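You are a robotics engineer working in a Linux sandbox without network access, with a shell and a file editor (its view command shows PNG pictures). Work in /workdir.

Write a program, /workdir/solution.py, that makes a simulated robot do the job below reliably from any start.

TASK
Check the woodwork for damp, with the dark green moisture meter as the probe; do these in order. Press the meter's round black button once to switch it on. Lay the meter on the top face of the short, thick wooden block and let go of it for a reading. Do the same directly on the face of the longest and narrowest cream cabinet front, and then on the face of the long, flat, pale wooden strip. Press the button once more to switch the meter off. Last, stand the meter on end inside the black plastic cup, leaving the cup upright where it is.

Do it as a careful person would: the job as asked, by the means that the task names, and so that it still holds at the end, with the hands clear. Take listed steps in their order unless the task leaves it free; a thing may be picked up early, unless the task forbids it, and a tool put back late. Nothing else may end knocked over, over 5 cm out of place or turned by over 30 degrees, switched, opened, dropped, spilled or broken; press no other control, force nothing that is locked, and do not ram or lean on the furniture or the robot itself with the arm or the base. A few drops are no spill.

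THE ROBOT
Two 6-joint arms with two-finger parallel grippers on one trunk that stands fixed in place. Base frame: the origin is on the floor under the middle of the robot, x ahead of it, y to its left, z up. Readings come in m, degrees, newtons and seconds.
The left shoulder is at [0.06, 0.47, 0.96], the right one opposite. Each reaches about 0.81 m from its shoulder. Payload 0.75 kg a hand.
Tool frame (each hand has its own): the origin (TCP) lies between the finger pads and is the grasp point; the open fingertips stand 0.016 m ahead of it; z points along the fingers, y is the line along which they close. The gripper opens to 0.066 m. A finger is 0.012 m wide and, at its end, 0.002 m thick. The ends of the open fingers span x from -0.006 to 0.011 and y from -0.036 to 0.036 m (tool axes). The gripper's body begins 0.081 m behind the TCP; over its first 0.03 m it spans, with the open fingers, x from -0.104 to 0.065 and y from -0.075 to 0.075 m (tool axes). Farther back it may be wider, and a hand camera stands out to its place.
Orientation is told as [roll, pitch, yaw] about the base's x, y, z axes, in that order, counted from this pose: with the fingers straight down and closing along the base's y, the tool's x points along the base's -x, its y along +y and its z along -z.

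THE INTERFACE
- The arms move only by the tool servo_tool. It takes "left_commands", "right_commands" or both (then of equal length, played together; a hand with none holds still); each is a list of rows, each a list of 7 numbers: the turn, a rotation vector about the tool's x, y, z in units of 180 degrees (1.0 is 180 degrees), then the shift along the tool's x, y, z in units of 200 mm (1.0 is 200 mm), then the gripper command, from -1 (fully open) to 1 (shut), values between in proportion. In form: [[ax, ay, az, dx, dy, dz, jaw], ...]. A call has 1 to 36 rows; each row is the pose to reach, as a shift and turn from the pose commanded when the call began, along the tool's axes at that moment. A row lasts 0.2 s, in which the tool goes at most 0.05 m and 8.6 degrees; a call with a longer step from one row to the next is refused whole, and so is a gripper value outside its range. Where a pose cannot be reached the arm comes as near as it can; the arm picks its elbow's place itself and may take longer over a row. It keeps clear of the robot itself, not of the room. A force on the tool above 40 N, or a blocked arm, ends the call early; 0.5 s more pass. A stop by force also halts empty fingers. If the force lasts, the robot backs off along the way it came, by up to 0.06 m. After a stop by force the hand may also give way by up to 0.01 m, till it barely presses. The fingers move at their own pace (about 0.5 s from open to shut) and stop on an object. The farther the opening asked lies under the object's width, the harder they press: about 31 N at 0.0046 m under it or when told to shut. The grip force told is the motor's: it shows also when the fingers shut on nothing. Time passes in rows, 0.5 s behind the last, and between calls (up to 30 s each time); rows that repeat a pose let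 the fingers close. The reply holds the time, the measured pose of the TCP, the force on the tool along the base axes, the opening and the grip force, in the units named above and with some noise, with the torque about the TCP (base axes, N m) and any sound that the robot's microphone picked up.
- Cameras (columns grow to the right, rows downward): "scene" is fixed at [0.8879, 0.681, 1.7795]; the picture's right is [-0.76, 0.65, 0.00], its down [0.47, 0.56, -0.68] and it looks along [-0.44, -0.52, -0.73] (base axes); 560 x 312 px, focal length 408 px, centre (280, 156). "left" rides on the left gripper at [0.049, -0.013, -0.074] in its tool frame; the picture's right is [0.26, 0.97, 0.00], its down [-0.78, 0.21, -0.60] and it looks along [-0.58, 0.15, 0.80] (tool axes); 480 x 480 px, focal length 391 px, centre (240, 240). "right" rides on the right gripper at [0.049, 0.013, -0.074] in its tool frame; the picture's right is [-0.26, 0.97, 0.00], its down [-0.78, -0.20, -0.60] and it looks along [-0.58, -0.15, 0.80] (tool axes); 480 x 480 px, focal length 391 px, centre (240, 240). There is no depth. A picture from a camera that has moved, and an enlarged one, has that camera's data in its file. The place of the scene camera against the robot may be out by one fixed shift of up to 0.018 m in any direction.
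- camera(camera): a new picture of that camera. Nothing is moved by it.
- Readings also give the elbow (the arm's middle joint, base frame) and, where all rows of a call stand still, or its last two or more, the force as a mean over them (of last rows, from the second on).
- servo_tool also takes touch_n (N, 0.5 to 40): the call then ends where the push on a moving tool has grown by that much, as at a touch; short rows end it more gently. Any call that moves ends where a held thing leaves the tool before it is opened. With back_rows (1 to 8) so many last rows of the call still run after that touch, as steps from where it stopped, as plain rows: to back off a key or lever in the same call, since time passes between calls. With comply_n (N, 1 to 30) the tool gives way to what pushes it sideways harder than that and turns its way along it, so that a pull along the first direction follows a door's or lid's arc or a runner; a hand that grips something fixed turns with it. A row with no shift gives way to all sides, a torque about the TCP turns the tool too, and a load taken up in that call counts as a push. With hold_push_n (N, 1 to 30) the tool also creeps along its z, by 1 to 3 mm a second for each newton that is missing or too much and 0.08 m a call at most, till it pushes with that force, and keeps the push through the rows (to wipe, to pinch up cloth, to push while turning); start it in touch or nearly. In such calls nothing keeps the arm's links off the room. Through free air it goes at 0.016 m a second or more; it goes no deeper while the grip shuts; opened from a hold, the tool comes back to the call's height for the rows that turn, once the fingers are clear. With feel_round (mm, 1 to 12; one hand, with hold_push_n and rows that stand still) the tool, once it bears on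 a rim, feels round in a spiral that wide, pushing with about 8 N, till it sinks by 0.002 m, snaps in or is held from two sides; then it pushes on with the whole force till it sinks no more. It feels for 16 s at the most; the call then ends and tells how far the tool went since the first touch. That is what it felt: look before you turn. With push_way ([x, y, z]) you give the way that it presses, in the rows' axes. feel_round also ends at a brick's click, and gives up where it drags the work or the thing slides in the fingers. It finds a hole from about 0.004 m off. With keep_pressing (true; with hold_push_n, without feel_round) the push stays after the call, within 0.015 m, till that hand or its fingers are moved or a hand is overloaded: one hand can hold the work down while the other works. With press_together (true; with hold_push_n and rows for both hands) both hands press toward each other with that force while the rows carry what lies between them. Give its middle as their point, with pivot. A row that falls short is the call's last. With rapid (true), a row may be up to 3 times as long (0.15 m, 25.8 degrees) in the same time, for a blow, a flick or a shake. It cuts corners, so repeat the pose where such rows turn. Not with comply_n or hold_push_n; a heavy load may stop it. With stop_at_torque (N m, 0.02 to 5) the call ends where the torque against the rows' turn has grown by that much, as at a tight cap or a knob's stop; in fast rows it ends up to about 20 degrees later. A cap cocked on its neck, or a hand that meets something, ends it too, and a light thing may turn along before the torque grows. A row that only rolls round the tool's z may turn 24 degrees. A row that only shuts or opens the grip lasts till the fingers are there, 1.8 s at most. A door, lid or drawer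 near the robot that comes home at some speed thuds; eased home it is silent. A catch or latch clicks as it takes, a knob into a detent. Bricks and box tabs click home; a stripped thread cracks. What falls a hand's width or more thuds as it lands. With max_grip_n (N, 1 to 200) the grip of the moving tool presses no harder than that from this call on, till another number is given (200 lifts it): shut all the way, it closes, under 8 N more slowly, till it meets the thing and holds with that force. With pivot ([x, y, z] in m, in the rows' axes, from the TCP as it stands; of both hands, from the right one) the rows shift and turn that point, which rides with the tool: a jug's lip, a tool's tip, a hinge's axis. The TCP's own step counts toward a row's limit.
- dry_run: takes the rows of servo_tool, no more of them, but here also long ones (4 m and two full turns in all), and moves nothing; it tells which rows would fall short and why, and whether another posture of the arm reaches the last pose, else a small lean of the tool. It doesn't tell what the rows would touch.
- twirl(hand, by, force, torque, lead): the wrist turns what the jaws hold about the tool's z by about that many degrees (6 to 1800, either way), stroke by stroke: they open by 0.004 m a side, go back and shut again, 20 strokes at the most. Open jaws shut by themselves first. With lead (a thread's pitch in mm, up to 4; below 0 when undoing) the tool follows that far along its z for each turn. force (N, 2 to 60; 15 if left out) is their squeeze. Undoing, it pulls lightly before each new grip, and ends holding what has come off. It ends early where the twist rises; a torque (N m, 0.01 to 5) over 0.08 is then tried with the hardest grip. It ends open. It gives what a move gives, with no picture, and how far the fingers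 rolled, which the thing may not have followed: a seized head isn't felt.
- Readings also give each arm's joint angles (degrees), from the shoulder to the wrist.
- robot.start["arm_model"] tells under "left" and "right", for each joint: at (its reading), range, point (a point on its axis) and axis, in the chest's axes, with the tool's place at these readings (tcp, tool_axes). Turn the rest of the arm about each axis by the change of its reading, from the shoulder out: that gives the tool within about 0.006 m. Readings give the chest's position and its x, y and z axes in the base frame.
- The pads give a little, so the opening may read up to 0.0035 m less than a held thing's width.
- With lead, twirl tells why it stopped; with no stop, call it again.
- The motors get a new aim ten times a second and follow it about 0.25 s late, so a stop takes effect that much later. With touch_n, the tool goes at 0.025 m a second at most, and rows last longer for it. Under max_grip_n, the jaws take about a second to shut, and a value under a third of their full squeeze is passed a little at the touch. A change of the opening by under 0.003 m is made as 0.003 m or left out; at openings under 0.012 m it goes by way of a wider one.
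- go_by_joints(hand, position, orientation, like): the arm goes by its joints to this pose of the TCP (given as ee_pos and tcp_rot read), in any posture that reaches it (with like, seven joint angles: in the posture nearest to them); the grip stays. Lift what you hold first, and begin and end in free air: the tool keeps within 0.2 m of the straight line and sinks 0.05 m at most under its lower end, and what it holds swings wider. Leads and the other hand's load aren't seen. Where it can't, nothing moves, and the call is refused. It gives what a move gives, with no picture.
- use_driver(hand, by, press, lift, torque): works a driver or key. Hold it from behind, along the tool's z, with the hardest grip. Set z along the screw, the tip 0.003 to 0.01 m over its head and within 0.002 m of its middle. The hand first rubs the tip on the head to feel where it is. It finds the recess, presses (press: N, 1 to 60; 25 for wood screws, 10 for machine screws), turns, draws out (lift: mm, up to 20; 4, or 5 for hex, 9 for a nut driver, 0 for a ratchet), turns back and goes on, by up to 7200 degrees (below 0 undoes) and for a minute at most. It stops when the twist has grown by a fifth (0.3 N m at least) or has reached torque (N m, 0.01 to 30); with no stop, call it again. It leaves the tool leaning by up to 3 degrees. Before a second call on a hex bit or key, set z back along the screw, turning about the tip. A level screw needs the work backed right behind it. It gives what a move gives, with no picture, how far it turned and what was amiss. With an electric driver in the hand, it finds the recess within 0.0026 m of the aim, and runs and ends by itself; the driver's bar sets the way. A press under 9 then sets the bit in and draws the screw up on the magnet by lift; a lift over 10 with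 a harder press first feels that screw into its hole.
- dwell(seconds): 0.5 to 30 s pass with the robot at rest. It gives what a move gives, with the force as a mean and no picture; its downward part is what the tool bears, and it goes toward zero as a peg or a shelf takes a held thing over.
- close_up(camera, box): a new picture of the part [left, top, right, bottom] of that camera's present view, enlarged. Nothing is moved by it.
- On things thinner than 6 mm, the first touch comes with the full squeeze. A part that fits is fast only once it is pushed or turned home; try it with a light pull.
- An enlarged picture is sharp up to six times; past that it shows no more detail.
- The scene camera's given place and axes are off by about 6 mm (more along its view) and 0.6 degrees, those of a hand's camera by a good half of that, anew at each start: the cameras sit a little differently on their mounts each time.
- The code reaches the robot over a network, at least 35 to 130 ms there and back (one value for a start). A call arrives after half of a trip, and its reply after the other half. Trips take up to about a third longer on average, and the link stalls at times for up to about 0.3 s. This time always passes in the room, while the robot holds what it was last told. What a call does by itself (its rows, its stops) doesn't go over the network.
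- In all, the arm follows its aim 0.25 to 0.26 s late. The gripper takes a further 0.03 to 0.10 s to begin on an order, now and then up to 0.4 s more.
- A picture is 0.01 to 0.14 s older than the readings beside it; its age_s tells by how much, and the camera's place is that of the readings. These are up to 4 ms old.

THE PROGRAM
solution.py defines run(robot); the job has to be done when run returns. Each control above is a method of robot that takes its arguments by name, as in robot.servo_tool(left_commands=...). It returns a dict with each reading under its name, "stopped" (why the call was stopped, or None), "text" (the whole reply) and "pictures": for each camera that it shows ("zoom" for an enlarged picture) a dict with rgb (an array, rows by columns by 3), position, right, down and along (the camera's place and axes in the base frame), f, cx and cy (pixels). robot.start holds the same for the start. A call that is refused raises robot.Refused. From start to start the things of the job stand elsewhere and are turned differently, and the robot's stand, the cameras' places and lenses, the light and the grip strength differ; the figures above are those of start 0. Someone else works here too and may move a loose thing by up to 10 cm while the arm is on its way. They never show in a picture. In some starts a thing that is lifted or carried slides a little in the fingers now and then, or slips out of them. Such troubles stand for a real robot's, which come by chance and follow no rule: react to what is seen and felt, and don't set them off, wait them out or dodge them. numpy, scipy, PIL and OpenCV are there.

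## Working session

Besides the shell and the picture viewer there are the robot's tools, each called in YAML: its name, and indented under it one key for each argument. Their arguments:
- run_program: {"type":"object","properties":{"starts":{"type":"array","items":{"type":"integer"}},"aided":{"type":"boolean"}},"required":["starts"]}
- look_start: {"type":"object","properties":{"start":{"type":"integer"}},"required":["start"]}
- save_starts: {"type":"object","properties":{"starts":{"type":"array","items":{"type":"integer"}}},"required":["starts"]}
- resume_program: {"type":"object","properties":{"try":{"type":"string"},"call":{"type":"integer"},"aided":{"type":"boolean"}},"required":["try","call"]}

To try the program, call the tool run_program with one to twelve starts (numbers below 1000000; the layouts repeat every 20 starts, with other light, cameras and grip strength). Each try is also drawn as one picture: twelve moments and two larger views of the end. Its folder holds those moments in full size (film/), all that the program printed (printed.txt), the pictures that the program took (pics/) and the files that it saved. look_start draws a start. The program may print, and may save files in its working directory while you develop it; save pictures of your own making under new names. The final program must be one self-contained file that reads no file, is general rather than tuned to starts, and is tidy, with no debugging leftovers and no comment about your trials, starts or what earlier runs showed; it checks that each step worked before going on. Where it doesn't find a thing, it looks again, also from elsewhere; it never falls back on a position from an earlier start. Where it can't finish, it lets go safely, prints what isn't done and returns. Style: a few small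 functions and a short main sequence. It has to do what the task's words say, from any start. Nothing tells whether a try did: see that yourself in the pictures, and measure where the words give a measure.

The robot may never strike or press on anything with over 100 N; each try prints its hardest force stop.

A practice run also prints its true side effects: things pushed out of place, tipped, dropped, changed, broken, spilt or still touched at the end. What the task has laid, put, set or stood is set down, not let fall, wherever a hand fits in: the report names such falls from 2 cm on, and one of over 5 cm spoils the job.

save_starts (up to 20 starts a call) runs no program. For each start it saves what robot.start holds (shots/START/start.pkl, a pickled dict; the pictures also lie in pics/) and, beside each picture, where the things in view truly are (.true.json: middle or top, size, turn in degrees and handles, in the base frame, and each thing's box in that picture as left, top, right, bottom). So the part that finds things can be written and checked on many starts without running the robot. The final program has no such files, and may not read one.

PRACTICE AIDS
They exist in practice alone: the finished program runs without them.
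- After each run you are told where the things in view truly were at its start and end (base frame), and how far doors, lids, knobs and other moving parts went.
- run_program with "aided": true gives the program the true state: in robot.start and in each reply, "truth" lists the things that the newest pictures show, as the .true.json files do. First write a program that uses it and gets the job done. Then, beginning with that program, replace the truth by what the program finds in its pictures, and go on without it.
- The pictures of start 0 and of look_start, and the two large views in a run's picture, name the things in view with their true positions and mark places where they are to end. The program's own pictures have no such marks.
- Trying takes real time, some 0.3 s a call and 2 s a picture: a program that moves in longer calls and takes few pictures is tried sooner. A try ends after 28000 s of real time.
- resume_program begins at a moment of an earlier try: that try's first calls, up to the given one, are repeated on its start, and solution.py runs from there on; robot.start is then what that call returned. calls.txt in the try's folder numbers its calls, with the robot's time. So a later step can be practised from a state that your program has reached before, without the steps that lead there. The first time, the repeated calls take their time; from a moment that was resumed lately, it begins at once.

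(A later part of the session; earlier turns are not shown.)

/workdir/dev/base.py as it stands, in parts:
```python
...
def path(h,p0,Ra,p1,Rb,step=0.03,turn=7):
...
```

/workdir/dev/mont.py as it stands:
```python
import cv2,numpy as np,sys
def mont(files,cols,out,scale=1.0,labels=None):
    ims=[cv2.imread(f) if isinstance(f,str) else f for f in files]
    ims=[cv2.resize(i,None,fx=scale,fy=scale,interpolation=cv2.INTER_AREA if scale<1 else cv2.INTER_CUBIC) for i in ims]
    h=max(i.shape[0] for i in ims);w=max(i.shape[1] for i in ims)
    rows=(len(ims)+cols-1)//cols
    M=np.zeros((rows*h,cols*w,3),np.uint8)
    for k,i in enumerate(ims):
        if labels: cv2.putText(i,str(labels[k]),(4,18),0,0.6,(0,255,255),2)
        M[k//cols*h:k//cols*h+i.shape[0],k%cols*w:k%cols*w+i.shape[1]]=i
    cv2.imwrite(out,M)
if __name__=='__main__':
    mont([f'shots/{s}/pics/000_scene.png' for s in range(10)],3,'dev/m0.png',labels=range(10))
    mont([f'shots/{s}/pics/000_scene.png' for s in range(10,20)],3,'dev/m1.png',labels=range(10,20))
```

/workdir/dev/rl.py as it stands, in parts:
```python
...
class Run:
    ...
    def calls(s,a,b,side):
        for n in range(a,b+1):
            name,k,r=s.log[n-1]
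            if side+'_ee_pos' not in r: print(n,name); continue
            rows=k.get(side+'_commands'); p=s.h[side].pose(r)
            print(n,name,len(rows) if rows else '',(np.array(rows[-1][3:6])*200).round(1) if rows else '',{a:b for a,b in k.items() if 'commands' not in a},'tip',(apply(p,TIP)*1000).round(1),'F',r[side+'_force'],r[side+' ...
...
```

run_program:
  starts: [0,21,23,35]
  aided: true

```text
start 0: the program ran to its end; ended at 574 s after 335 calls; force stops 1, the hardest at 40 N; side effects: none; picture: runs/011_start0/film.png
truly, at the start (base frame, m): moisture meter button middle [0.445, -0.248, 0.889], slid to -0.0 (shut 0.0, open 0.004); moisture meter middle [0.457, -0.256, 0.871], turned -123.0 degrees; glued corner block middle [0.682, -0.27, 0.877], turned -12.0 degrees; narrow cabinet front middle [0.405, 0.228, 0.848], turned 88.0 degrees; maple stile middle [0.418, 0.08, 0.859], turned 89.0 degrees; black plastic cup middle [0.555, -0.129, 0.887], turned 90.0 degrees; right hinge arm middle [0.316, -0.289, 0.89], turned to -0.0 degrees (shut 0.0, open 80.0); short cabinet front middle [0.471, 0.142, 0.829], turned 89.0 degrees
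truly, at the end (base frame, m): moisture meter button middle [0.54, -0.121, 0.917], slid to -0.0 (shut 0.0, open 0.004); moisture meter middle [0.555, -0.13, 0.903], turned 60.0 degrees; glued corner block middle [0.682, -0.27, 0.877], turned -11.0 degrees; narrow cabinet front middle [0.405, 0.228, 0.848], turned 88.0 degrees; maple stile middle [0.422, 0.08, 0.859], turned 88.0 degrees; black plastic cup middle [0.555, -0.13, 0.887], turned 90.0 degrees; right hinge arm middle [0.316, -0.289, 0.89], turned to -0.0 degrees (shut 0.0, open 80.0); left hinge arm middle [0.32, -0.67, 0.89], turned to -0.0 degrees (shut 0.0, open 80.0); plain cabinet front middle [0.526, -0.505, 0.829], turned 89.0 degrees; hinged cabinet front middle [0.553, -0.485, 0.85], turned 91.0 degrees
truly, parts that move: moisture meter button slides from 0 (shut) to 4 (open) mm: -0 at the start, -0 to 4 on the way, -0 at the end; right hinge arm turns from 0 (shut) to 80 (open) degrees: -0 at the start, -0 to -0 on the way, -0 at the end; left hinge arm turns from 0 (shut) to 80 (open) degrees: -0 at the start, -0 to -0 on the way, -0 at the end
[145 274s] MISHAP the meter slipped from the fingers
[264 455s] MISHAP the meter did not come to rest where it should
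[295 507s] MISHAP the meter slipped from the fingers

start 21: the program ran to its end; ended at 411 s after 239 calls; force stops 0; side effects: none; picture: runs/011_start21/film.png
truly, at the start (base frame, m): moisture meter button middle [0.409, -0.375, 0.889], slid to -0.0 (shut 0.0, open 0.004); moisture meter middle [0.423, -0.377, 0.871], turned -97.0 degrees; glued corner block middle [0.681, -0.377, 0.877], turned -21.0 degrees; narrow cabinet front middle [0.405, 0.078, 0.848], turned 88.0 degrees; maple stile middle [0.418, -0.07, 0.859], turned 89.0 degrees; black plastic cup middle [0.555, -0.279, 0.887], turned 90.0 degrees; right hinge arm middle [0.316, -0.439, 0.89], turned to -0.0 degrees (shut 0.0, open 80.0); hinged cabinet front middle [0.553, -0.635, 0.85], turned 91.0 degrees
truly, at the end (base frame, m): moisture meter button middle [0.543, -0.258, 0.917], slid to -0.0 (shut 0.0, open 0.004); moisture meter middle [0.552, -0.273, 0.903], turned 32.0 degrees; glued corner block middle [0.681, -0.377, 0.877], turned -21.0 degrees; narrow cabinet front middle [0.405, 0.078, 0.848], turned 88.0 degrees; maple stile middle [0.418, -0.069, 0.859], turned 89.0 degrees; black plastic cup middle [0.553, -0.273, 0.887], turned 90.0 degrees; right hinge arm middle [0.316, -0.439, 0.89], turned to -0.0 degrees (shut 0.0, open 80.0); left hinge arm middle [0.32, -0.82, 0.89], turned to -0.0 degrees (shut 0.0, open 80.0)
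truly, parts that move: moisture meter button slides from 0 (shut) to 4 (open) mm: -0 at the start, -0 to 4 on the way, -0 at the end; right hinge arm turns from 0 (shut) to 80 (open) degrees: -0 at the start, -0 to -0 on the way, -0 at the end; left hinge arm turns from 0 (shut) to 80 (open) degrees: -0 at the start, -0 to -0 on the way, -0 at the end

start 23: the program ran to its end; ended at 610 s after 358 calls; force stops 0; side effects: none; picture: runs/011_start23/film.png
truly, at the start (base frame, m): moisture meter button middle [0.606, -0.287, 0.889], slid to -0.0 (shut 0.0, open 0.004); moisture meter middle [0.62, -0.289, 0.871], turned -97.0 degrees; glued corner block middle [0.73, -0.3, 0.877], turned -94.0 degrees; narrow cabinet front middle [0.455, 0.178, 0.848], turned 88.0 degrees; maple stile middle [0.468, 0.031, 0.859], turned 89.0 degrees; black plastic cup middle [0.605, -0.178, 0.887], turned 90.0 degrees; left hinge arm middle [0.371, -0.72, 0.89], turned to -0.0 degrees (shut 0.0, open 80.0); short cabinet front middle [0.521, 0.092, 0.829], turned 89.0 degrees
truly, at the end (base frame, m): moisture meter button middle [0.467, -0.061, 0.9], slid to -0.0 (shut 0.0, open 0.004); moisture meter middle [0.467, -0.047, 0.882], turned -2.0 degrees; glued corner block middle [0.73, -0.3, 0.877], turned -94.0 degrees; narrow cabinet front middle [0.455, 0.178, 0.848], turned 88.0 degrees; maple stile middle [0.468, 0.031, 0.859], turned 89.0 degrees; black plastic cup middle [0.605, -0.178, 0.887], turned 90.0 degrees; right hinge arm middle [0.367, -0.339, 0.89], turned to -0.0 degrees (shut 0.0, open 80.0); left hinge arm middle [0.371, -0.72, 0.89], turned to -0.0 degrees (shut 0.0, open 80.0)
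truly, parts that move: moisture meter button slides from 0 (shut) to 4 (open) mm: -0 at the start, -0 to 4 on the way, -0 at the end; left hinge arm turns from 0 (shut) to 80 (open) degrees: -0 at the start, -0 to -0 on the way, -0 at the end; right hinge arm turns from 0 (shut) to 80 (open) degrees: -0 at the start, -0 to -0 on the way, -0 at the end
[237 416s] MISHAP the hand does not get to its place
[278 479s] MISHAP the hand does not get to its place
[298 513s] MISHAP the meter is not where it was
[334 564s] MISHAP the hand does not get to its place
[355 603s] MISHAP the meter is not where it was
Stopped: the meter is not where it was. Not done: standing the meter in the cup.

start 35: the program ran to its end; ended at 255 s after 140 calls; force stops 0; side effects: none; picture: runs/011_start35/film.png
truly, at the start (base frame, m): moisture meter button middle [0.4, -0.264, 0.889], slid to -0.0 (shut 0.0, open 0.004); moisture meter middle [0.413, -0.258, 0.871], turned -63.0 degrees; glued corner block middle [0.703, -0.21, 0.877], turned -174.0 degrees; narrow cabinet front middle [0.405, 0.228, 0.848], turned 88.0 degrees; maple stile middle [0.418, 0.081, 0.859], turned 89.0 degrees; black plastic cup middle [0.555, -0.128, 0.887], turned 90.0 degrees; right hinge arm middle [0.317, -0.289, 0.89], turned to -0.0 degrees (shut 0.0, open 80.0); short cabinet front middle [0.471, 0.142, 0.829], turned 89.0 degrees
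truly, at the end (base frame, m): moisture meter middle [0.412, -0.259, 0.871], turned -63.0 degrees; glued corner block middle [0.703, -0.21, 0.877], turned -174.0 degrees; narrow cabinet front middle [0.405, 0.228, 0.848], turned 88.0 degrees; maple stile middle [0.418, 0.081, 0.859], turned 89.0 degrees; black plastic cup middle [0.555, -0.128, 0.887], turned 90.0 degrees; right hinge arm middle [0.317, -0.289, 0.89], turned to -0.0 degrees (shut 0.0, open 80.0); left hinge arm middle [0.321, -0.67, 0.89], turned to -0.0 degrees (shut 0.0, open 80.0); plain cabinet front middle [0.526, -0.505, 0.829], turned 89.0 degrees; hinged cabinet front middle [0.553, -0.485, 0.85], turned 91.0 degrees
truly, parts that move: moisture meter button slides from 0 (shut) to 4 (open) mm: -0 at the start, -0 to 4 on the way, -0 at the end; right hinge arm turns from 0 (shut) to 80 (open) degrees: -0 at the start, -0 to -0 on the way, -0 at the end; left hinge arm turns from 0 (shut) to 80 (open) degrees: -0 at the start, -0 to -0 on the way, -0 at the end
[30 47s] MISHAP the hand does not get to its place
[101 202s] MISHAP the meter or the block is out of reach
[110 213s] MISHAP the meter or the block is out of reach
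[119 224s] MISHAP the meter or the block is out of reach
[128 235s] MISHAP the meter or the block is out of reach
[137 246s] MISHAP the meter or the block is out of reach
Stopped: the meter or the block is out of reach. Not done: the reading on the block, the reading on the cabinet front, the reading on its panel, the reading on the strip, switching the meter off, standing the meter in the cup.
```

```bash
cd /workdir; f(){ grep -v " rec " | cut -c1-150; }; sed -n '/its panel/,/on the strip/p;/standing/,$p' runs/011_start0/notes.txt | f; echo; sed -n '/standing/,$p' runs/011_start21/notes.txt | f
```

```text
[131 253s] == the reading on its panel
[134 258s]     meter q 0.66 at [ 0.308 -0.001  0.871] yaw -90 err [-2.7  0.9  0.3] 0.3 tilt 0
[134 258s] plan left cabinet front 2.5 lean 0 tip [0.    0.    0.013] posture [ 0.4   0.   57.68 65.76]
[137 262s]     meter q 0.59 at [ 0.309 -0.001  0.871] yaw -90 err [-2.4  1.4  0.3] -0.2 tilt 0
[139 265s] pre [-0.9 -0.5  1. ]
[140 267s] at [-1.   0.9 -2.7] 2.7
[141 268s] width 0.0543
[145 274s] STOP stopped in row 8 (left hand): the held thing left the tool; the commanded pose is now the measured o
[145 274s] MISHAP the meter slipped from the fingers
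[150 281s]     meter q 0.63 at [0.352 0.083 0.871] yaw -89 err [-3.7  0.3  2.3] 2.0 tilt 14
[150 281s]     meter q 0.75 at [0.356 0.085 0.859] yaw -91 err [ 0.2  1.6 -9.6] -0.4 tilt 14
[150 281s] plan left cabinet front 27.2 lean 0 tip [0.    0.    0.013] posture [   0.4     0.     57.42 -113.14]
[153 290s]     meter q 0.56 at [0.356 0.085 0.859] yaw -91 err [ 0.2  1.9 -9.6] -0.1 tilt 14
[158 295s] pre [-1.2 -0.3 -0.5]
[163 302s] STOP stopped in row 2 (left hand): the force on the tool passed its limit at 40 N (the readings are from 
[163 302s] at [ 2.3 -2.4 -9.9] 9.9
[164 304s] width 0.057
[171 312s] hold 0.49 [-3.5 -0.3  3.6] [-0.5  6.7  1. ]
[171 312s]     meter q 0.49 at [0.404 0.311 0.901] yaw -91 err [-2.3  4.1 -5.2] 1.5 tilt 9
[173 317s] down [ 3.7 -2.3 -4.9] True [-1.3, 0.3, -1.9]
[178 325s]     meter q 0.88 at [0.407 0.304 0.863] yaw -92 err [-2.3 -1.3  0.2] 0.4 tilt 0
[178 325s] laid [ 2.8 -5.5 -0.2]
[178 325s] == the reading on the strip
[229 407s] == standing the meter in the cup
[231 409s]     meter q 0.74 at [0.417 0.001 0.882] yaw -92 err [-2.3  1.2  0.3] -0.3 tilt 0
[234 412s]     cup q 0.93 at [ 0.551 -0.127  0.888] yaw -148 err [-4.   2.   1.4] 31.8 tilt 0
[235 412s] plan right cup 29.5 lean 35 tip [ 0.038 -0.     0.013] posture [  0.56 -56.62  76.28 -83.94]
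[238 420s]     meter q 0.82 at [0.417 0.003 0.882] yaw -93 err [-2.4  2.8 -0.3] -0.7 tilt 0
[242 425s] pre [0.7 0.7 1.6]
[243 426s] at [-2.4 -1.4 -2.7] 3.5
[244 428s] width 0.0543
[249 438s] watch cup 0.63 0.63 [0. 8.]
[251 439s] hold 0.87 [-3.1 -0.2 -0.4] [-0.4 -0.8 -0.4]
[251 439s]     meter q 0.87 at [ 0.552 -0.128  1.023] yaw 176 err [-3.1  0.   0.2] 25.6 tilt 91
[251 439s]     cup q 0.95 at [ 0.553 -0.128  0.888] yaw -143 err [-1.6  1.2  1.4] 36.9 tilt 0
[262 452s] down [-1.6  2.5 51.7] True [-10.5, -14.3, -5.8]
[263 454s] down [-1.6  2.3 49. ] True [-12.1, -16.5, -5.2]
[264 455s] down [-1.8  1.8 45.8] True [-9.4, -14.0, -5.8]
[264 455s] MISHAP the meter did not come to rest where it should
[270 469s] down [2.1 3.1 1. ] True [0.3, 1.5, 0.2]
[277 482s]     meter q 0.70 at [0.419 0.006 0.882] yaw -94 err [-3.   1.9 -0.2] -1.0 tilt 0
[280 486s]     cup q 0.86 at [ 0.552 -0.128  0.888] yaw -151 err [-2.9  1.5  1.3] 28.7 tilt 0
[281 486s] plan right cup 31.1 lean 35 tip [ 0.038 -0.     0.013] posture [  0.56 -56.62  76.21 -84.06]
[284 492s]     meter q 0.88 at [0.42  0.007 0.881] yaw -93 err [-2.3  3.5 -0.6] -0.2 tilt 0
[291 500s] pre [3.5 0.2 2.8]
[293 503s] at [-0.8 -0.6 -0.7] 1.0
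[294 504s] width 0.0543
[295 507s] STOP stopped in row 7 (right hand): the held thing left the tool; the commanded pose is now the measured 
[295 507s] MISHAP the meter slipped from the fingers
[300 517s]     meter q 0.68 at [ 0.415 -0.002  0.881] yaw -94 err [-2.1  1.9 -0.7] -1.0 tilt 0
[303 520s]     cup q 0.79 at [ 0.552 -0.127  0.888] yaw 33 err [-2.8  1.7  1.2] 32.5 tilt 0
[304 520s] plan right cup 32.0 lean 35 tip [ 0.038 -0.     0.013] posture [  0.56 -56.61  76.23 -84.1 ]
[307 526s]     meter q 0.83 at [ 0.415 -0.002  0.881] yaw -93 err [-2.4  2.  -0.6] 0.4 tilt 0
[311 532s] pre [-0.7  0.2  0.1]
[312 534s] at [-2.4 -0.8 -0.9] 2.1
[313 536s] width 0.0543
[318 545s] watch cup 0.63 0.63 [0. 4.]
[320 547s] hold 0.9 [-6.7  0.   0.1] [-0.2  1.5  0.9]
[320 547s]     meter q 0.90 at [ 0.552 -0.127  1.019] yaw 5 err [-2.1 -0.2 -5.8] 35.1 tilt 90
[320 547s]     cup q 0.89 at [ 0.552 -0.128  0.888] yaw 36 err [-3.4  0.7  1.2] 36.4 tilt 0
[329 561s] down [ 1.8 -1.8 10.2] False [0.3, 3.1, 5.1]
[330 562s] down [ 1.7 -2.  -4.6] True [-0.2, -1.3, -0.5]
[334 568s]     meter q 0.44 at [ 0.553 -0.13   0.906] yaw 153 err [-1.7 -0.5  2.8] 3.4 tilt 90
[334 568s]     cup q 0.82 at [ 0.55  -0.128  0.888] yaw 36 err [-5.   1.6  1.4] 36.2 tilt 0
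[334 568s] cup True
[335 574s] cpu 62

[206 358s] == standing the meter in the cup
[208 360s]     meter q 0.79 at [ 0.421 -0.005  0.881] yaw -90 err [ 1.6 -0.9 -1.1] 0.2 tilt 0
[212 365s]     cup q 0.79 at [ 0.557 -0.28   0.888] yaw -160 err [ 2.3 -0.6  0.9] 20.3 tilt 0
[213 365s] plan right cup 31.1 lean 35 tip [ 0.038 -0.     0.013] posture [  0.54 -53.75  89.08 -71.45]
[217 373s]     meter q 0.77 at [ 0.42  -0.004  0.881] yaw -90 err [ 1.4  0.2 -0.8] 0.3 tilt 0
[219 376s] pre [-1.5  1.2  0.8]
[220 378s] at [-6.9 -0.  -2.9] 6.4
[221 380s] width 0.0546
[227 389s] watch cup 0.69 0.69 [ 0. -8.]
[229 391s] hold 0.84 [2.4 0.1 3. ] [-0.1  0.3 -0.1]
[229 391s]     meter q 0.84 at [ 0.554 -0.277  1.024] yaw 18 err [ 3.  -1.8  1.1] -11.8 tilt 90
[229 391s]     cup q 0.92 at [ 0.559 -0.28   0.888] yaw -161 err [ 3.9 -0.8  0.9] 19.2 tilt 0
[233 400s] down [-2.   2.5  1.5] False [1.0, 0.6, 7.5]
[237 406s]     meter q 0.37 at [ 0.556 -0.276  0.905] yaw 122 err [ 4.1 -3.   1.7] -0.2 tilt 90
[237 406s]     cup q 0.84 at [ 0.553 -0.273  0.888] yaw -164 err [0.4 0.2 1. ] 15.5 tilt 0
[237 406s] cup True
[239 411s] cpu 55
```

```bash
cd /workdir; f(){ grep -v " rec " | cut -c1-150; }; sed -n '/standing/,/\[298/p' runs/011_start23/notes.txt | f; echo; sed -n '1,/\[101/p' runs/011_start35/notes.txt | f; python3 - <<'E'
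import sys; sys.path.insert(0,'dev')
from rl import *
r=Run('011_start35'); r.calls(25,31,'right')
for n in (26,27,30): print(r.log[n-1][2]['right_joint angles'], r.log[n-1][2]['text'][:150])
Run('011_start23').calls(228,238,'right')
Run('011_start0').calls(256,265,'right')
Run('011_start21').calls(226,235,'right')
E
```

```text
[210 376s] == standing the meter in the cup
[213 379s]     meter q 0.70 at [ 0.469 -0.016  0.888] yaw -92 err [ 8.7 -2.2  5.8] 0.0 tilt 0
[216 383s]     cup q 0.98 at [ 0.613 -0.178  0.887] yaw 19 err [8.5 0.1 0. ] 19.0 tilt 0
[217 383s] plan right cup 23.5 lean 35 tip [ 0.038 -0.     0.013] posture [  0.56 -56.88  69.79 -89.21]
[220 391s]     meter q 0.73 at [ 0.468 -0.027  0.888] yaw -92 err [  8.3 -12.9   5.8] -0.1 tilt 0
[223 394s] pre [-0.6 -0.2  0.1]
[224 396s] at [-1.5  0.1 -1.8] 2.3
[225 398s] width 0.0543
[230 408s] watch cup 0.5 0.5 [ 0. -4.]
[232 409s] hold 0.9 [-12.8  -0.1  -4.7] [-0.4 -0.4 -0.3]
[232 409s]     meter q 0.90 at [ 0.618 -0.178  1.013] yaw -161 err [ 9.7 -1.3  1.8] -40.6 tilt 90
[232 409s]     cup q 0.98 at [ 0.616 -0.18   0.887] yaw 20 err [10.8 -1.7  0.1] 19.7 tilt 0
[237 416s] MISHAP the hand does not get to its place
[245 430s] down [ 1.1  2.2 -4.5] True [-4.2, -2.7, -1.6]
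[252 444s]     meter q 0.72 at [ 0.47  -0.028  0.888] yaw -92 err [ 7.6 -3.5  5.9] -0.0 tilt 0
[255 447s]     cup q 0.97 at [ 0.614 -0.179  0.887] yaw -169 err [ 9.2 -0.9  0.3] 10.8 tilt 0
[256 447s] plan right cup 19.2 lean 35 tip [ 0.038 -0.     0.013] posture [  0.56 -56.88  69.69 -89.28]
[259 453s]     meter q 0.63 at [ 0.469 -0.037  0.888] yaw -90 err [  6.6 -13.1   5.8] 1.9 tilt 0
[263 457s] pre [-0.6 -1.1  0.4]
[264 459s] at [ 0.6  1.7 -1.2] 0.7
[265 461s] width 0.0547
[270 470s] watch cup 0.48 0.48 [0. 0.]
[272 471s] hold 0.86 [-12.7   2.8  -4.7] [-0.4 -0.2 -1.8]
[272 471s]     meter q 0.86 at [ 0.618 -0.178  1.01 ] yaw -136 err [ 9.8 -0.2  1.5] -15.8 tilt 90
[272 471s]     cup q 0.98 at [ 0.616 -0.179  0.887] yaw -170 err [11.  -1.4  0.4] 10.2 tilt 0
[278 479s] MISHAP the hand does not get to its place
[284 491s] down [ 3.8  3.  -3.9] False [1.6, 1.8, 7.7]
[291 504s]     meter q 0.75 at [ 0.475 -0.036  0.888] yaw -92 err [10.5 -3.1  5.8] 0.1 tilt 0
[294 508s]     cup q 0.98 at [ 0.614 -0.179  0.888] yaw -177 err [ 9.2 -0.8  0.5] 2.5 tilt 0
[295 508s] plan right cup 12.8 lean 40 tip [ 0.038 -0.     0.013] posture [  0.57 -50.65  70.8  -94.4 ]
[298 513s]     meter q 0.49 at [ 0.472 -0.044  0.888] yaw -89 err [  6.6 -11.1   6. ] 3.1 tilt 0

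[0 0s] == finding the things
[30 47s] MISHAP the hand does not get to its place
[58 98s] cal left 269 [-15.  -0.   3.  40.  -3.  83.   2.  -1.  -0.]
[58 98s]     strip q 0.77 at [0.419 0.077 0.857] yaw 89 err [ 1.1 -4.4 -1.6] -0.1 tilt 0
[58 98s]     cabinet front q 0.77 at [0.405 0.223 0.846] yaw 89 err [ 0.4 -4.9 -2.4] 0.6 tilt 0
[80 141s] cal right 202 [ -8.   0.   2.  21.  -4. -10.  -0.   3.  -0.]
[80 141s]     meter q 0.59 at [ 0.41  -0.254  0.864] yaw -156 err [-3.1  4.3 -7. ] -3.2 tilt 0
[80 141s]     meter q 0.81 at [ 0.412 -0.255  0.87 ] yaw -154 err [-1.3  3.1 -1.4] -1.4 tilt 0
[80 141s]     block q 0.61 at [ 0.708 -0.207  0.869] yaw -174 err [ 5.4  2.5 -7.7] 0.2 tilt 0
[80 141s]     block q 0.97 at [ 0.705 -0.21   0.875] yaw 6 err [ 2.4  0.4 -2. ] -0.4 tilt 0
[80 141s]     cup q 0.41 at [ 0.55  -0.134  0.897] yaw 179 err [-5.2 -5.7 10.3] -1.2 tilt 0
[80 141s]     cup q 0.85 at [ 0.557 -0.126  0.887] yaw -165 err [ 1.8  1.8 -0.3] 15.0 tilt 0
[80 141s] == switching the meter on
[83 173s]     meter q 0.73 at [ 0.413 -0.256  0.87 ] yaw -154 err [-0.2  1.6 -1.3] -0.8 tilt 0
[83 173s] display 0.98
[86 180s]     meter q 0.83 at [ 0.412 -0.257  0.87 ] yaw -153 err [-0.9  1.1 -1.3] 0.0 tilt 0
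[90 188s] heard click
[90 188s] press [ 1.1 -0.6 -3.2] click [-3.9, -3.7, -0.3]
[95 195s]     meter q 0.77 at [ 0.411 -0.258  0.87 ] yaw -154 err [-0.8  1.1 -1.3] -0.7 tilt 0
[95 195s] display 0.24
[95 195s] == the reading on the block
[97 196s]     meter q 0.72 at [ 0.411 -0.258  0.87 ] yaw -154 err [-0.5  1.3 -1.2] -0.7 tilt 0
[100 202s]     block q 1.00 at [ 0.703 -0.209  0.875] yaw 6 err [-0.2  1.  -1.7] -0.2 tilt 0
[101 202s] MISHAP the meter or the block is out of reach
25 servo_tool   {} tip [ 245.1 -467.5 1132.5] F [3.4, -0.1, 1.9] 0.0659  
26 servo_tool   {} tip [ 245.1 -467.5 1132.5] F [2.2, 0.0, -0.3] 0.0659  
27 servo_tool   {} tip [ 245.1 -467.5 1132.6] F [2.6, 0.6, 1.5] 0.0659  
28 servo_tool   {} tip [ 245.1 -467.5 1132.6] F [1.8, 0.0, 1.5] 0.0659  
29 servo_tool   {} tip [ 245.  -467.5 1132.6] F [3.1, -0.1, 0.9] 0.0659  
30 servo_tool   {} tip [ 245.  -467.5 1132.6] F [2.8, -0.1, 0.8] 0.0659  
31 servo_tool 7 [  0.    0.3 -60. ] {} tip [ 243.7 -468.6 1193.3] F [-7.3, 0.4, -13.9] 0.0659  
[-0.6, -29.3, 0.0, 100.6, 0.5, 108.9, -0.2] t: 44.1
left_ee_pos: [0.3695, 0.1337, 1.0961]
left_tcp_rot: [-17.9, 47.7, 116.6]
left_force: [2.8, -1.6, 7.1]
left_moment: [0.22, 0.31, 0.16]
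left_gri
[-0.6, -29.3, 0.0, 100.6, 0.5, 108.9, -0.2] t: 44.9
left_ee_pos: [0.3685, 0.1332, 1.0961]
left_tcp_rot: [-19.5, 47.3, 114.9]
left_force: [-0.6, 1.7, 2.8]
left_moment: [-0.19, -0.02, -0.04]
left_
[-0.6, -29.4, 0.0, 100.6, 0.5, 108.9, -0.2] t: 47.2
left_ee_pos: [0.3639, 0.1293, 1.0912]
left_tcp_rot: [-28.2, 44.7, 104.8]
left_force: [2.8, -1.7, 6.6]
left_moment: [0.21, 0.28, 0.2]
left_grip
228 servo_tool 23 [  65.3 -134.9  -72.7] {} tip [ 608.8 -172.5 1086. ] F [-20.1, -22.0, -11.0] 0.0543  
229 servo_tool 2 [-17.6   2.6  18.3] {} tip [ 611.7 -174.9 1063.9] F [-6.8, -7.3, -1.1] 0.0543  
230 camera
231 dwell   {'seconds': 0.5} tip [ 611.7 -175.5 1063.1] F [-5.9, -5.4, -0.3] 0.0543  
232 camera
233 servo_tool 10 [-40.5   1.9  27.4] {'touch_n': 10} tip [ 611.2 -176.2 1054.2] F [-17.4, -16.4, -8.9] 0.0543 stopped in row 3 (right hand): the force on the tool changed by as muc 
234 servo_tool 9 [-33.    0.4  22.7] {'touch_n': 10} tip [ 611.2 -176.  1050.2] F [-0.5, -1.4, -0.6] 0.0543 stopped in row 3 (right hand): the force on the tool changed by as muc 
235 servo_tool 8 [-29.7   0.6  20.5] {'touch_n': 10} tip [ 611.1 -176.  1046.8] F [-16.1, -15.3, -9.2] 0.0543 stopped in row 3 (right hand): the force on the tool changed by as muc 
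236 servo_tool 7 [-26.8   0.4  18.7] {'touch_n': 10} tip [ 611.1 -175.8 1042.3] F [-16.3, -14.6, -8.6] 0.0543 stopped in row 3 (right hand): the force on the tool changed by as muc 
237 servo_tool 6 [-23.    0.6  16.3] {'touch_n': 10} tip [ 610.9 -176.4 1037.8] F [-15.3, -15.0, -8.9] 0.0543 stopped in row 3 (right hand): the force on the tool changed by as muc 
238 servo_tool 2 [ 32.3   1.9 -23.5] {} tip [ 610.7 -178.3 1088.3] F [-20.1, -18.6, -9.7] 0.0543  
256 servo_tool 7 [-27.5   0.3  19.3] {'touch_n': 10} tip [ 552.2 -125.5 1037.1] F [9.0, 12.9, 3.6] 0.0543 stopped in row 2 (right hand): the force on the tool changed by as muc 
257 servo_tool 7 [-25.5   0.9  17.8] {'touch_n': 10} tip [ 552.2 -126.7 1008. ] F [-12.4, -16.5, -7.0] 0.0543 stopped in row 6 (right hand): the force on the tool changed by as muc 
258 servo_tool 2 [-8.9  0.1  4.8] {} tip [ 552.4 -126.3  989.5] F [13.7, 19.1, 0.0] 0.0543  
259 servo_tool 1 [ 6.2  1.  -6.1] {} tip [ 551.4 -126.9  990.4] F [18.7, 24.8, 0.0] 0.0543  
260 servo_tool 1 [ 5.8 -0.2 -5.1] {} tip [ 549.7 -125.7  994.3] F [4.4, 3.8, -8.5] 0.0543  
261 servo_tool 1 [ 4.  -0.1 -1.1] {} tip [ 550.5 -123.9  999.1] F [0.8, -0.4, -9.6] 0.0543  
262 servo_tool 14 [-43.7   1.7  33.4] {'touch_n': 10} tip [ 549.4 -123.7  997.8] F [-10.5, -14.3, -5.8] 0.0543 stopped in row 2 (right hand): the force on the tool changed by as muc 
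263 servo_tool 14 [-41.9   1.3  33.7] {'touch_n': 10} tip [ 549.4 -124.   995.1] F [-12.1, -16.5, -5.2] 0.0543 stopped in row 4 (right hand): the force on the tool changed by as muc 
264 servo_tool 13 [-39.8   1.1  32.1] {'touch_n': 10} tip [ 549.2 -124.5  991.9] F [-9.4, -14.0, -5.8] 0.0543 stopped in row 4 (right hand): the force on the tool changed by as muc 
265 servo_tool 4 [ 61.6   0.1 -45.1] {} tip [ 547.5 -122.9 1075.2] F [-16.9, -24.3, -9.6] 0.0543  
226 servo_tool 1 [-8.9  0.6 13.8] {} tip [ 552.6 -273.7 1055.6] F [-15.7, -12.3, -6.3] 0.0546  
227 camera
228 dwell   {'seconds': 0.5} tip [ 552.7 -273.9 1055.4] F [-14.1, -11.8, -5.5] 0.0546  
229 camera
230 servo_tool 2 [-5.  -2.4  9.7] {} tip [ 556.8 -276.2 1048.5] F [3.9, 3.0, 4.2] 0.0546  
231 servo_tool 11 [-42.7  -0.2  31.2] {'touch_n': 10} tip [ 557.6 -275.3  996.4] F [2.7, 3.1, 4.2] 0.0546  
232 servo_tool 2 [-7.4  0.9  6.9] {} tip [ 556.8 -274.8  985.9] F [2.8, 3.4, 3.8] 0.0546  
233 servo_tool 14 [-41.4   0.4  32.1] {'touch_n': 10} tip [ 555.5 -274.4  937.2] F [1.0, 0.6, 7.5] 0.0546  
234 servo_tool 5 [0. 0. 0.] {} tip [ 556.3 -274.5  938.3] F [-2.3, -2.3, 6.4] 0.0639  
235 servo_tool 10 [  0.   0. -90.] {} tip [ 523.  -214.   987.8] F [-18.0, -19.6, -3.0] 0.0654  
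```

```bash
cd /workdir; ls; ls dev; wc -l dev/src.py; sed -n 1,330p dev/src.py
```

```text
dev
pics
runs
shots
solution.py
start0
G.json
ba.py
base.py
build.py
cal.pkl
cal1.py
cur.py
cur2.py
data.py
e7.py
ed.py
em.py
exp1.py
exp2.py
exp3.py
exp4.py
exp5.py
exp6.py
fing.pkl
fits.pkl
fits2.pkl
grip.py
gt.py
m0.png
m1.png
mont.py
o.png
o2.png
o_003_start0.png
o_003_start20.png
o_003_start9.png
plan0.py
r0.png
r1.png
ref.pkl
rl.py
s1.py
s2.py
src.py
t1.py
t10.py
t11.py
t12.py
t13.py
t14.py
t15.py
t16.py
t2.py
t3.py
t4.py
t5.py
t6.py
t7.py
t8.py
t9.py
tab.py
tail.py
tri.py
util.py
v1
856 dev/src.py
"""Check the woodwork for damp with the moisture meter, then stand the meter in the cup.

Poses are 4x4 matrices in the base frame, lengths are in metres. A thing's origin is the middle
of its underside and its x axis runs along its length (the meter's toward the button end).
"""
import itertools

import cv2
import numpy as np
from numpy.linalg import inv, norm
from scipy.optimize import least_squares
from scipy.spatial import cKDTree
from scipy.spatial.transform import Rotation

X, Y, Z = np.eye(3)


class Mishap(Exception):
    """A step did not go as planned."""


# ---------------------------------------------------------------- geometry

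def turn(axis, degrees):
    return Rotation.from_rotvec(np.radians(degrees) * axis).as_matrix()


def frame(position=0.0, rotation=np.eye(3)):
    pose = np.eye(4)
    pose[:3, :3], pose[:3, 3] = rotation, position
    return pose


def screw(change):
    return frame(change[:3], Rotation.from_rotvec(change[3:]).as_matrix())


def hinge(point, axis, degrees):
    return frame(point, turn(axis, degrees)) @ frame(-point)


def apply(pose, points):
    return points @ pose[:3, :3].T + pose[:3, 3]


def raised(pose, height):
    return frame(height * Z) @ pose


def backed(pose, distance):
    return pose @ frame(-distance * Z)


def gap(pose, other):
    return norm(pose[:3, 3] - other[:3, 3])


def attitude(heading, lean):
    """Fingers down and leaning toward the heading, the camera behind them."""
    return turn(Z, heading) @ turn(Y, 180 - lean)


def ramp(value, low, high):
    return np.clip((value - low) / (high - low), 0, 1)


def slab(length, width, z, radius=0.0, x=0.0):
    """A level loop round a rectangle with rounded corners."""
    angles = np.radians(np.arange(4)[:, None] * 90 + np.linspace(0, 90, 7))
    corners = np.array([[1, 1], [-1, 1], [-1, -1], [1, -1]]) * [length / 2 - radius, width / 2 - radius]
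    loop = (corners[:, None] + radius * np.dstack([np.cos(angles), np.sin(angles)])).reshape(-1, 2)
    return np.c_[loop + [x, 0], np.full(len(loop), z)]


def disc(radius, z, x=0.0):
    return slab(2 * radius, 2 * radius, z, radius, x)


def box(low, high, step):
    """Points that fill a box."""
    spans = [np.linspace(a, b, int(np.ceil((b - a) / step)) + 1) for a, b in zip(low, high)]
    return np.stack(np.meshgrid(*spans), axis=-1).reshape(-1, 3)


def grid(middle, radius, step, z):
    span = np.arange(-round(radius / step), round(radius / step) + 1) * step
    return np.stack(np.broadcast_arrays(middle[0] + span, middle[1] + span[:, None], z), axis=-1)


def resample(loop, count):
    loop = np.vstack([loop, loop[:1]])
    arc = np.r_[0, np.cumsum(norm(np.diff(loop, axis=0), axis=1) + 1e-9)]
    return np.transpose([np.interp((np.arange(count) + 0.5) / count * arc[-1], arc, column) for column in loop.T])


def settle(misses, start, spread, scale):
    """Least squares that shrugs off outliers and keeps the unknowns within their usual spread."""
    def costs(values):
        miss = misses(values) / scale
        return np.r_[np.sign(miss) * np.sqrt(np.log1p(miss**2)), 2 * values / spread]
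    return least_squares(costs, start, x_scale=spread, ftol=1e-4).x


# ---------------------------------------------------------------- shapes of the robot and the things

UPPER_ARM, FOREARM, WRIST, LONGEST_SPAN = 0.3059, 0.30, 0.20, 0.599
TIP = np.array([0.004, 0, 0.014])
MIRROR = np.array([[1, -1, 1], [1, 1, 1]])
FINGER_OUTLINE = np.array([[0.018, 0.046, -0.02], [0.0096, 0.0337, 0.016], [-0.0007, 0.0334, 0.016], [-0.011, 0.0357, -0.02]])
FINGER_HULL = np.vstack([FINGER_OUTLINE, box((-0.023, 0.037, -0.06), (0.027, 0.061, -0.06), 1)])
FINGER = np.vstack([box((-wide, 0.033, z), (max(wide, 0.011), outer, z), 0.012) for z, wide, outer in [
    (0.016, 0.003, 0.036), (0.005, 0.009, 0.042), (-0.006, 0.014, 0.047), (-0.017, 0.018, 0.053),
    (-0.028, 0.021, 0.058), (-0.039, 0.024, 0.06), (-0.05, 0.027, 0.061), (-0.061, 0.027, 0.061)]])
GRIPPER = np.vstack([FINGER, FINGER * MIRROR[0], box((-0.022, -0.075, -0.097), (0.022, 0.075, -0.072), 0.015),
                     box((0.045, -0.026, -0.092), (0.066, 0.026, -0.07), 0.015),
                     box((-0.107, -0.024, -0.135), (-0.045, 0.024, -0.092), 0.025)])

WORK_AREA, WORK_RADIUS = np.array([0.5, 0, 0.85]), 0.45
BUTTON, DISPLAY, LABEL = np.array([[0.0148, 0, 0.035], [-0.0297, 0, 0.0268], [0.0502, 0, 0.0268]])


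class Thing:
    """A convex body with a colour, and where it was last seen.

    Its marks are convex shapes on it, each with a shade: 1 if lighter than the rest, -1 if darker, else 0.
    """

    def __init__(self, name, colour, body, marks=()):
        self.name, self.colour, self.body, self.marks = name, colour, np.vstack(body), list(marks)
        self.length, self.height = np.ptp(self.body[:, 0]), self.body[:, 2].max()
        self.pose = frame(WORK_AREA)

    def hull(self, pose=None):
        return apply(self.pose if pose is None else pose, np.vstack([self.body] + [shape for shape, _ in self.marks]))

    def top(self):
        """Points that cover its top face."""
        rim = self.body[self.body[:, 2] == self.height]
        return apply(self.pose, np.vstack([resample(rim * [k, k, 1], int(600 * self.length)) for k in (0.3, 0.65, 1)]))


def things():
    rounding = [(0.0063 * (1 - np.cos(angle)), 0.013 + side * (0.0067 + 0.0063 * np.sin(angle)))
                for angle in np.radians([0, 30, 60, 90]) for side in (-1, 1)]
    button = np.vstack([disc(0.0107, 0), disc(0.0107, -0.0085)]) + BUTTON
    return (Thing("meter", "green", [slab(0.12 - 2 * inset, 0.055 - 2 * inset, z, 0.01 - inset) for inset, z in rounding],
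                  [(button, -1), (slab(0.0224, 0.0448, 0) + DISPLAY, 1), (slab(0.0103, 0.0413, 0) + LABEL, 0)]),
            Thing("block", "wood", [slab(0.12, 0.05, 0), slab(0.12, 0.05, 0.038)]),
            Thing("strip", "wood", [slab(0.28, 0.066, 0.006), slab(0.28, 0.066, 0.019)]),
            Thing("cup", "black", [disc(0.033, 0.002), disc(0.0417, 0.095)], [(disc(0.0415, 0.095), 0)]),
            Thing("cabinet front", None, [slab(0.775, 0.24, 0.019)], [(slab(0.645, 0.11, 0.019), 0)]))


# ---------------------------------------------------------------- seeing

def camera_pose(picture):
    return frame(picture["position"], np.transpose([picture[axis] for axis in ("right", "down", "along")]))


def sample(image, pixels):
    return cv2.remap(image, (pixels - 0.5).astype("f4"), None, cv2.INTER_LINEAR)


class Shot:
    """A picture, its camera's pose, its colours (balanced on the pale bench) and which pixels count."""

    def __init__(self, picture, pose, hidden=(), cast=None):
        self.pose, self.focal, self.centre = pose, picture["f"], np.array([picture["cx"], picture["cy"]])
        self.grey = cv2.cvtColor(picture["rgb"], cv2.COLOR_RGB2GRAY)
        self.image = cv2.GaussianBlur(picture["rgb"].astype("f4"), (0, 0), 1.0)
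        self.seen = np.ones(self.grey.shape, "f4")
        self.hide(hidden)
        tone = np.log(self.image + 6)
        pale = (tone.sum(axis=2) >= np.percentile(tone.sum(axis=2), 65)) & (picture["rgb"].max(axis=2) < 250)
        white = np.median(tone[pale], axis=0)
        self.cast = white - white[1] if cast is None else cast
        red, green, blue = np.moveaxis(tone - white[1] - self.cast, 2, 0)
        self.colours = {"green": ramp(green - np.maximum(red, blue + 0.03), 0, 0.08) * ramp(green, 0, -0.3),
                        "wood": ramp(red - blue, 0.2, 0.4) * ramp(green, -1.4, -1.0),
                        "brown": ramp(red - green, 0.07, 0.14),
                        "black": ramp(np.maximum(red, green), -0.9, -1.3)}

    def project(self, points):
        local = apply(inv(self.pose), points)
        return self.centre + self.focal * local[..., :2] / np.maximum(local[..., 2:], 0.005)

    def hide(self, bodies):
        for body in bodies:
            hull = cv2.convexHull(self.project(body).astype("i4"))
            cv2.polylines(cv2.fillConvexPoly(self.seen, hull, 0), [hull], True, 0, len(self.seen) // 40)
        return self


def search(shots, thing, middle, radius, in_sight=0.8, step=0.004):
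    """The level pose near the middle at which the thing's outline best encloses its colour, and how well."""
    level, size = middle[2] + thing.height / 2, thing.length / 2 + 0.01 + thing.height
    plane, half = grid(middle, radius + size, step, level), int(size / step) + 4
    poses = [frame(middle, turn(Z, yaw)) for yaw in range(0, 180, 6)]
    sums = np.zeros((4, len(poses), *plane.shape[:2]), "f4")
    for shot in shots:
        pixels, eye = shot.project(plane), shot.pose[:3, 3]
        seen, colour = sample(shot.seen, pixels), sample(shot.colours[thing.colour] * shot.seen, pixels)
        for i, pose in enumerate(poses):
            rays = apply(pose, thing.body) - eye
            shadow = (eye + rays * (level - eye[2]) / rays[:, 2:] - middle)[:, :2] / step + half
            inside = cv2.fillConvexPoly(np.zeros((2 * half + 1,) * 2, "f4"), cv2.convexHull(shadow.round().astype("i4")), 1)
            around = cv2.dilate(inside, np.ones((9, 9))) - inside
            for k, (image, kernel) in enumerate(itertools.product((colour, seen), (inside, around))):
                sums[k, i] += cv2.filter2D(image, -1, kernel / max(kernel.sum(), 1), borderType=cv2.BORDER_CONSTANT)
    score = sums[0] / np.maximum(sums[2], in_sight) - 1.5 * (sums[1] + 0.03) / (sums[3] + 0.06)
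    score[:, norm(plane[..., :2] - middle[:2], axis=2) > radius] = -1
    i, row, column = np.unravel_index(score.argmax(), score.shape)
    return frame([*plane[row, column, :2], middle[2]], poses[i][:3, :3]), score.max()


def search_lines(shot, thing, middle, radius, step=0.004):
    """The level pose near the middle at which the thing's marks best lie on edges of the picture."""
    half = int(thing.length / 2 / step) + 8
    plane = grid([0, 0], radius + half * step, step, thing.height)
    lines = np.zeros((2, 2 * half + 1, 2 * half + 1), "f4")
    for loop in (thing.body, thing.marks[0][0]):
        points = resample(loop, 1000)
        crosswise = np.abs(np.gradient(points[:, 0])) < 1e-5
        lines[(crosswise.astype(int), *(points[:, 1::-1] / step + half).round().astype(int).T)] = 1
    found = []
    for yaw in np.arange(0, 180, 1.5):
        pose = frame(middle, turn(Z, yaw))
        pixels = shot.project(apply(pose, plane))
        flat, seen = np.log(sample(shot.image, pixels) + 6), cv2.erode(sample(shot.seen, pixels), np.ones((5, 5)))
        slopes = [np.minimum(norm(np.gradient(flat, axis=axis), axis=2) * seen, 0.1) for axis in (0, 1)]
        score = sum(cv2.matchTemplate(cv2.GaussianBlur(slopes[k] - slopes[1 - k], (0, 0), 0.8), lines[k], cv2.TM_CCORR)
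                    for k in (0, 1))
        row, column = np.unravel_index(score.argmax(), score.shape)
        found.append((score.max(), pose @ frame(plane[row + half, column + half] * [1, 1, 0])))
    return max(found, key=lambda pair: pair[0])[1]


def edges(shot, thing, pose, reach):
    """Points on the outlines of the thing and its marks, with the picture's edge next to each: place, normal, strength."""
    loops, shades = [], []
    for shape, shade in [(thing.body, 0)] + thing.marks:
        outline = shape[cv2.convexHull(shot.project(apply(pose, shape)).astype("f4"), returnPoints=False)[:, 0]]
        loops.append(resample(outline, int(np.ptp(outline, axis=0).sum() * 400) + 20))
        shades += [[shade]] * len(loops[-1])
    points, ahead = np.vstack(loops), np.vstack([np.roll(loop, -1, axis=0) for loop in loops])
    pixels = shot.project(apply(pose, points))
    along = shot.project(apply(pose, ahead)) - pixels
    along /= norm(along, axis=1, keepdims=True) + 1e-9
    inward, offsets = along[:, ::-1] * [-1, 1], np.arange(-reach - 1, reach + 1.1, 0.5)
    lines = pixels[:, None] + offsets[:, None] * inward[:, None]
    change = 2 * np.gradient(sum(sample(shot.image, lines + side * along[:, None]) for side in (-2, 0, 2)) / 3, axis=1)
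    slope = norm(change, axis=2) * (change.sum(axis=2) * shades >= 0)
    before, here, after = slope[:, :-2], slope[:, 1:-1], slope[:, 2:]
    peak = here * (here >= before) * (here >= after) * (here > 1)
    best = np.arange(len(points)), (peak * np.exp(-2 * (offsets[1:-1] / reach)**2)).argmax(axis=1)
    fraction = (before - after)[best] / (4 * (before - 2 * here + after)[best] - 1e-6)
    offset = np.where(peak[best] > 0, offsets[1:-1][best[1]] + np.clip(fraction, -0.25, 0.25), 10 * reach)
    seen = sample(shot.seen, lines).min(axis=1) > 0.99
    return points[seen], (pixels + offset[:, None] * inward)[seen], inward[seen], ramp(peak[best], 1, 3.5)[seen]


# How far a pose may be off its guess: along, and about, the thing's own axes.
SAME_LEVEL = (0.02, 0.02, 0.0003, 1e-5, 1e-5, 0.2)
ANY_LEVEL = (0.02, 0.02, 0.02, 1e-5, 1e-5, 0.2)
TILTED = (0.02, 0.02, 0.02, 0.2, 0.2, 0.2)
PINCHED = (0.01, 0.002, 0.005, 0.02, 0.15, 0.02)


def fit(shots, thing, guesses, spread):
    """The best of the guesses once refined on the pictures' edges, and the share of its lines that have an edge."""
    results = []
    for guess in guesses:
        change = np.zeros(6)
        zoom = np.mean([shot.focal / norm(shot.pose[:3, 3] - apply(guess, thing.height * Z)) for shot in shots])
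        for reach in np.maximum(np.array([0.009, 0.005, 0.002, 0.001]) * zoom, 2):
            found = [edges(shot, thing, guess @ screw(change), reach) for shot in shots]

            def misses(change):
                pose = guess @ screw(change)
                return np.concatenate([((shot.project(apply(pose, points)) - pixels) * normals).sum(axis=1)
                                       for shot, (points, pixels, normals, _) in zip(shots, found)])
            change = settle(misses, change, np.array(spread), reach / 3)
        strengths = np.concatenate([strength for *_, strength in found])
        results.append((guess @ screw(change), strengths[np.abs(misses(change)) < 0.75 * reach].sum() / max(len(strengths), 60)))
    return max(results, key=lambda result: result[1])


def recognise(shots, thing, radius):
    """Look for the thing round its last pose; if the pictures show it, bring that pose up to date."""
    for rises, spread, enough in (([0], SAME_LEVEL, 0.66), (np.arange(-0.04, 0.05, 0.02), ANY_LEVEL, 0.5)):
        found = [search(shots, thing, thing.pose[:3, 3] + rise * Z, radius) for rise in rises]
        best = max(score for _, score in found)
        guesses = [pose @ frame(0, turn(Z, yaw)) for pose, score in found if score > max(0.75 * best, 0.15) for yaw in (0, 180)]
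        note("rec", thing.name, np.round([s for _, s in found], 2))
        if guesses and track(shots, thing, guesses, spread, enough):
            return True
    return False


def track(shots, thing, guesses, spread, enough):
    pose, quality = fit(shots, thing, guesses, spread)
    note_pose(thing, pose, quality)
    if quality > enough:
        thing.pose = pose
    return quality > enough


def display_lit(shot, meter):
    """Whether dark figures stand on the meter's display."""
    pixels = shot.project(apply(meter.pose, box((-0.007, -0.017, 0), (0.007, 0.017, 0), 0.0005) + DISPLAY))[None]
    dark, light = np.percentile(sample(shot.grey, pixels), (4, 60))
    note("display", round(dark / light, 2))
    return dark < 0.75 * light


def clutter(shots, middle, step=0.004):
    """Tops of the other things that stand about: where all views show bare wood or fine detail."""
    space = np.array([grid(middle, 0.34, step, middle[2] + rise) for rise in np.arange(0, 0.088, step)])
    views = votes = 0
    for shot in shots:
        pixels = shot.project(space.reshape(-1, *space.shape[2:]))
        corners = cv2.cornerMinEigenVal(np.log(shot.image.mean(axis=2) + 15), 13)
        busy = np.maximum(ramp(np.sqrt(np.abs(corners)), 0.014, 0.028), shot.colours["brown"])
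        views, votes = views + sample(shot.seen, pixels), votes + sample(busy * shot.seen, pixels)
    filled = (votes > np.maximum(views - 0.8, 2.2)).reshape(space.shape[:3])
    height = cv2.medianBlur(filled.sum(axis=0).astype("f4"), 3) * step
    return (space[0] + height[..., None] * Z)[height > 0.034]


def fingertips(lens, shots):
```

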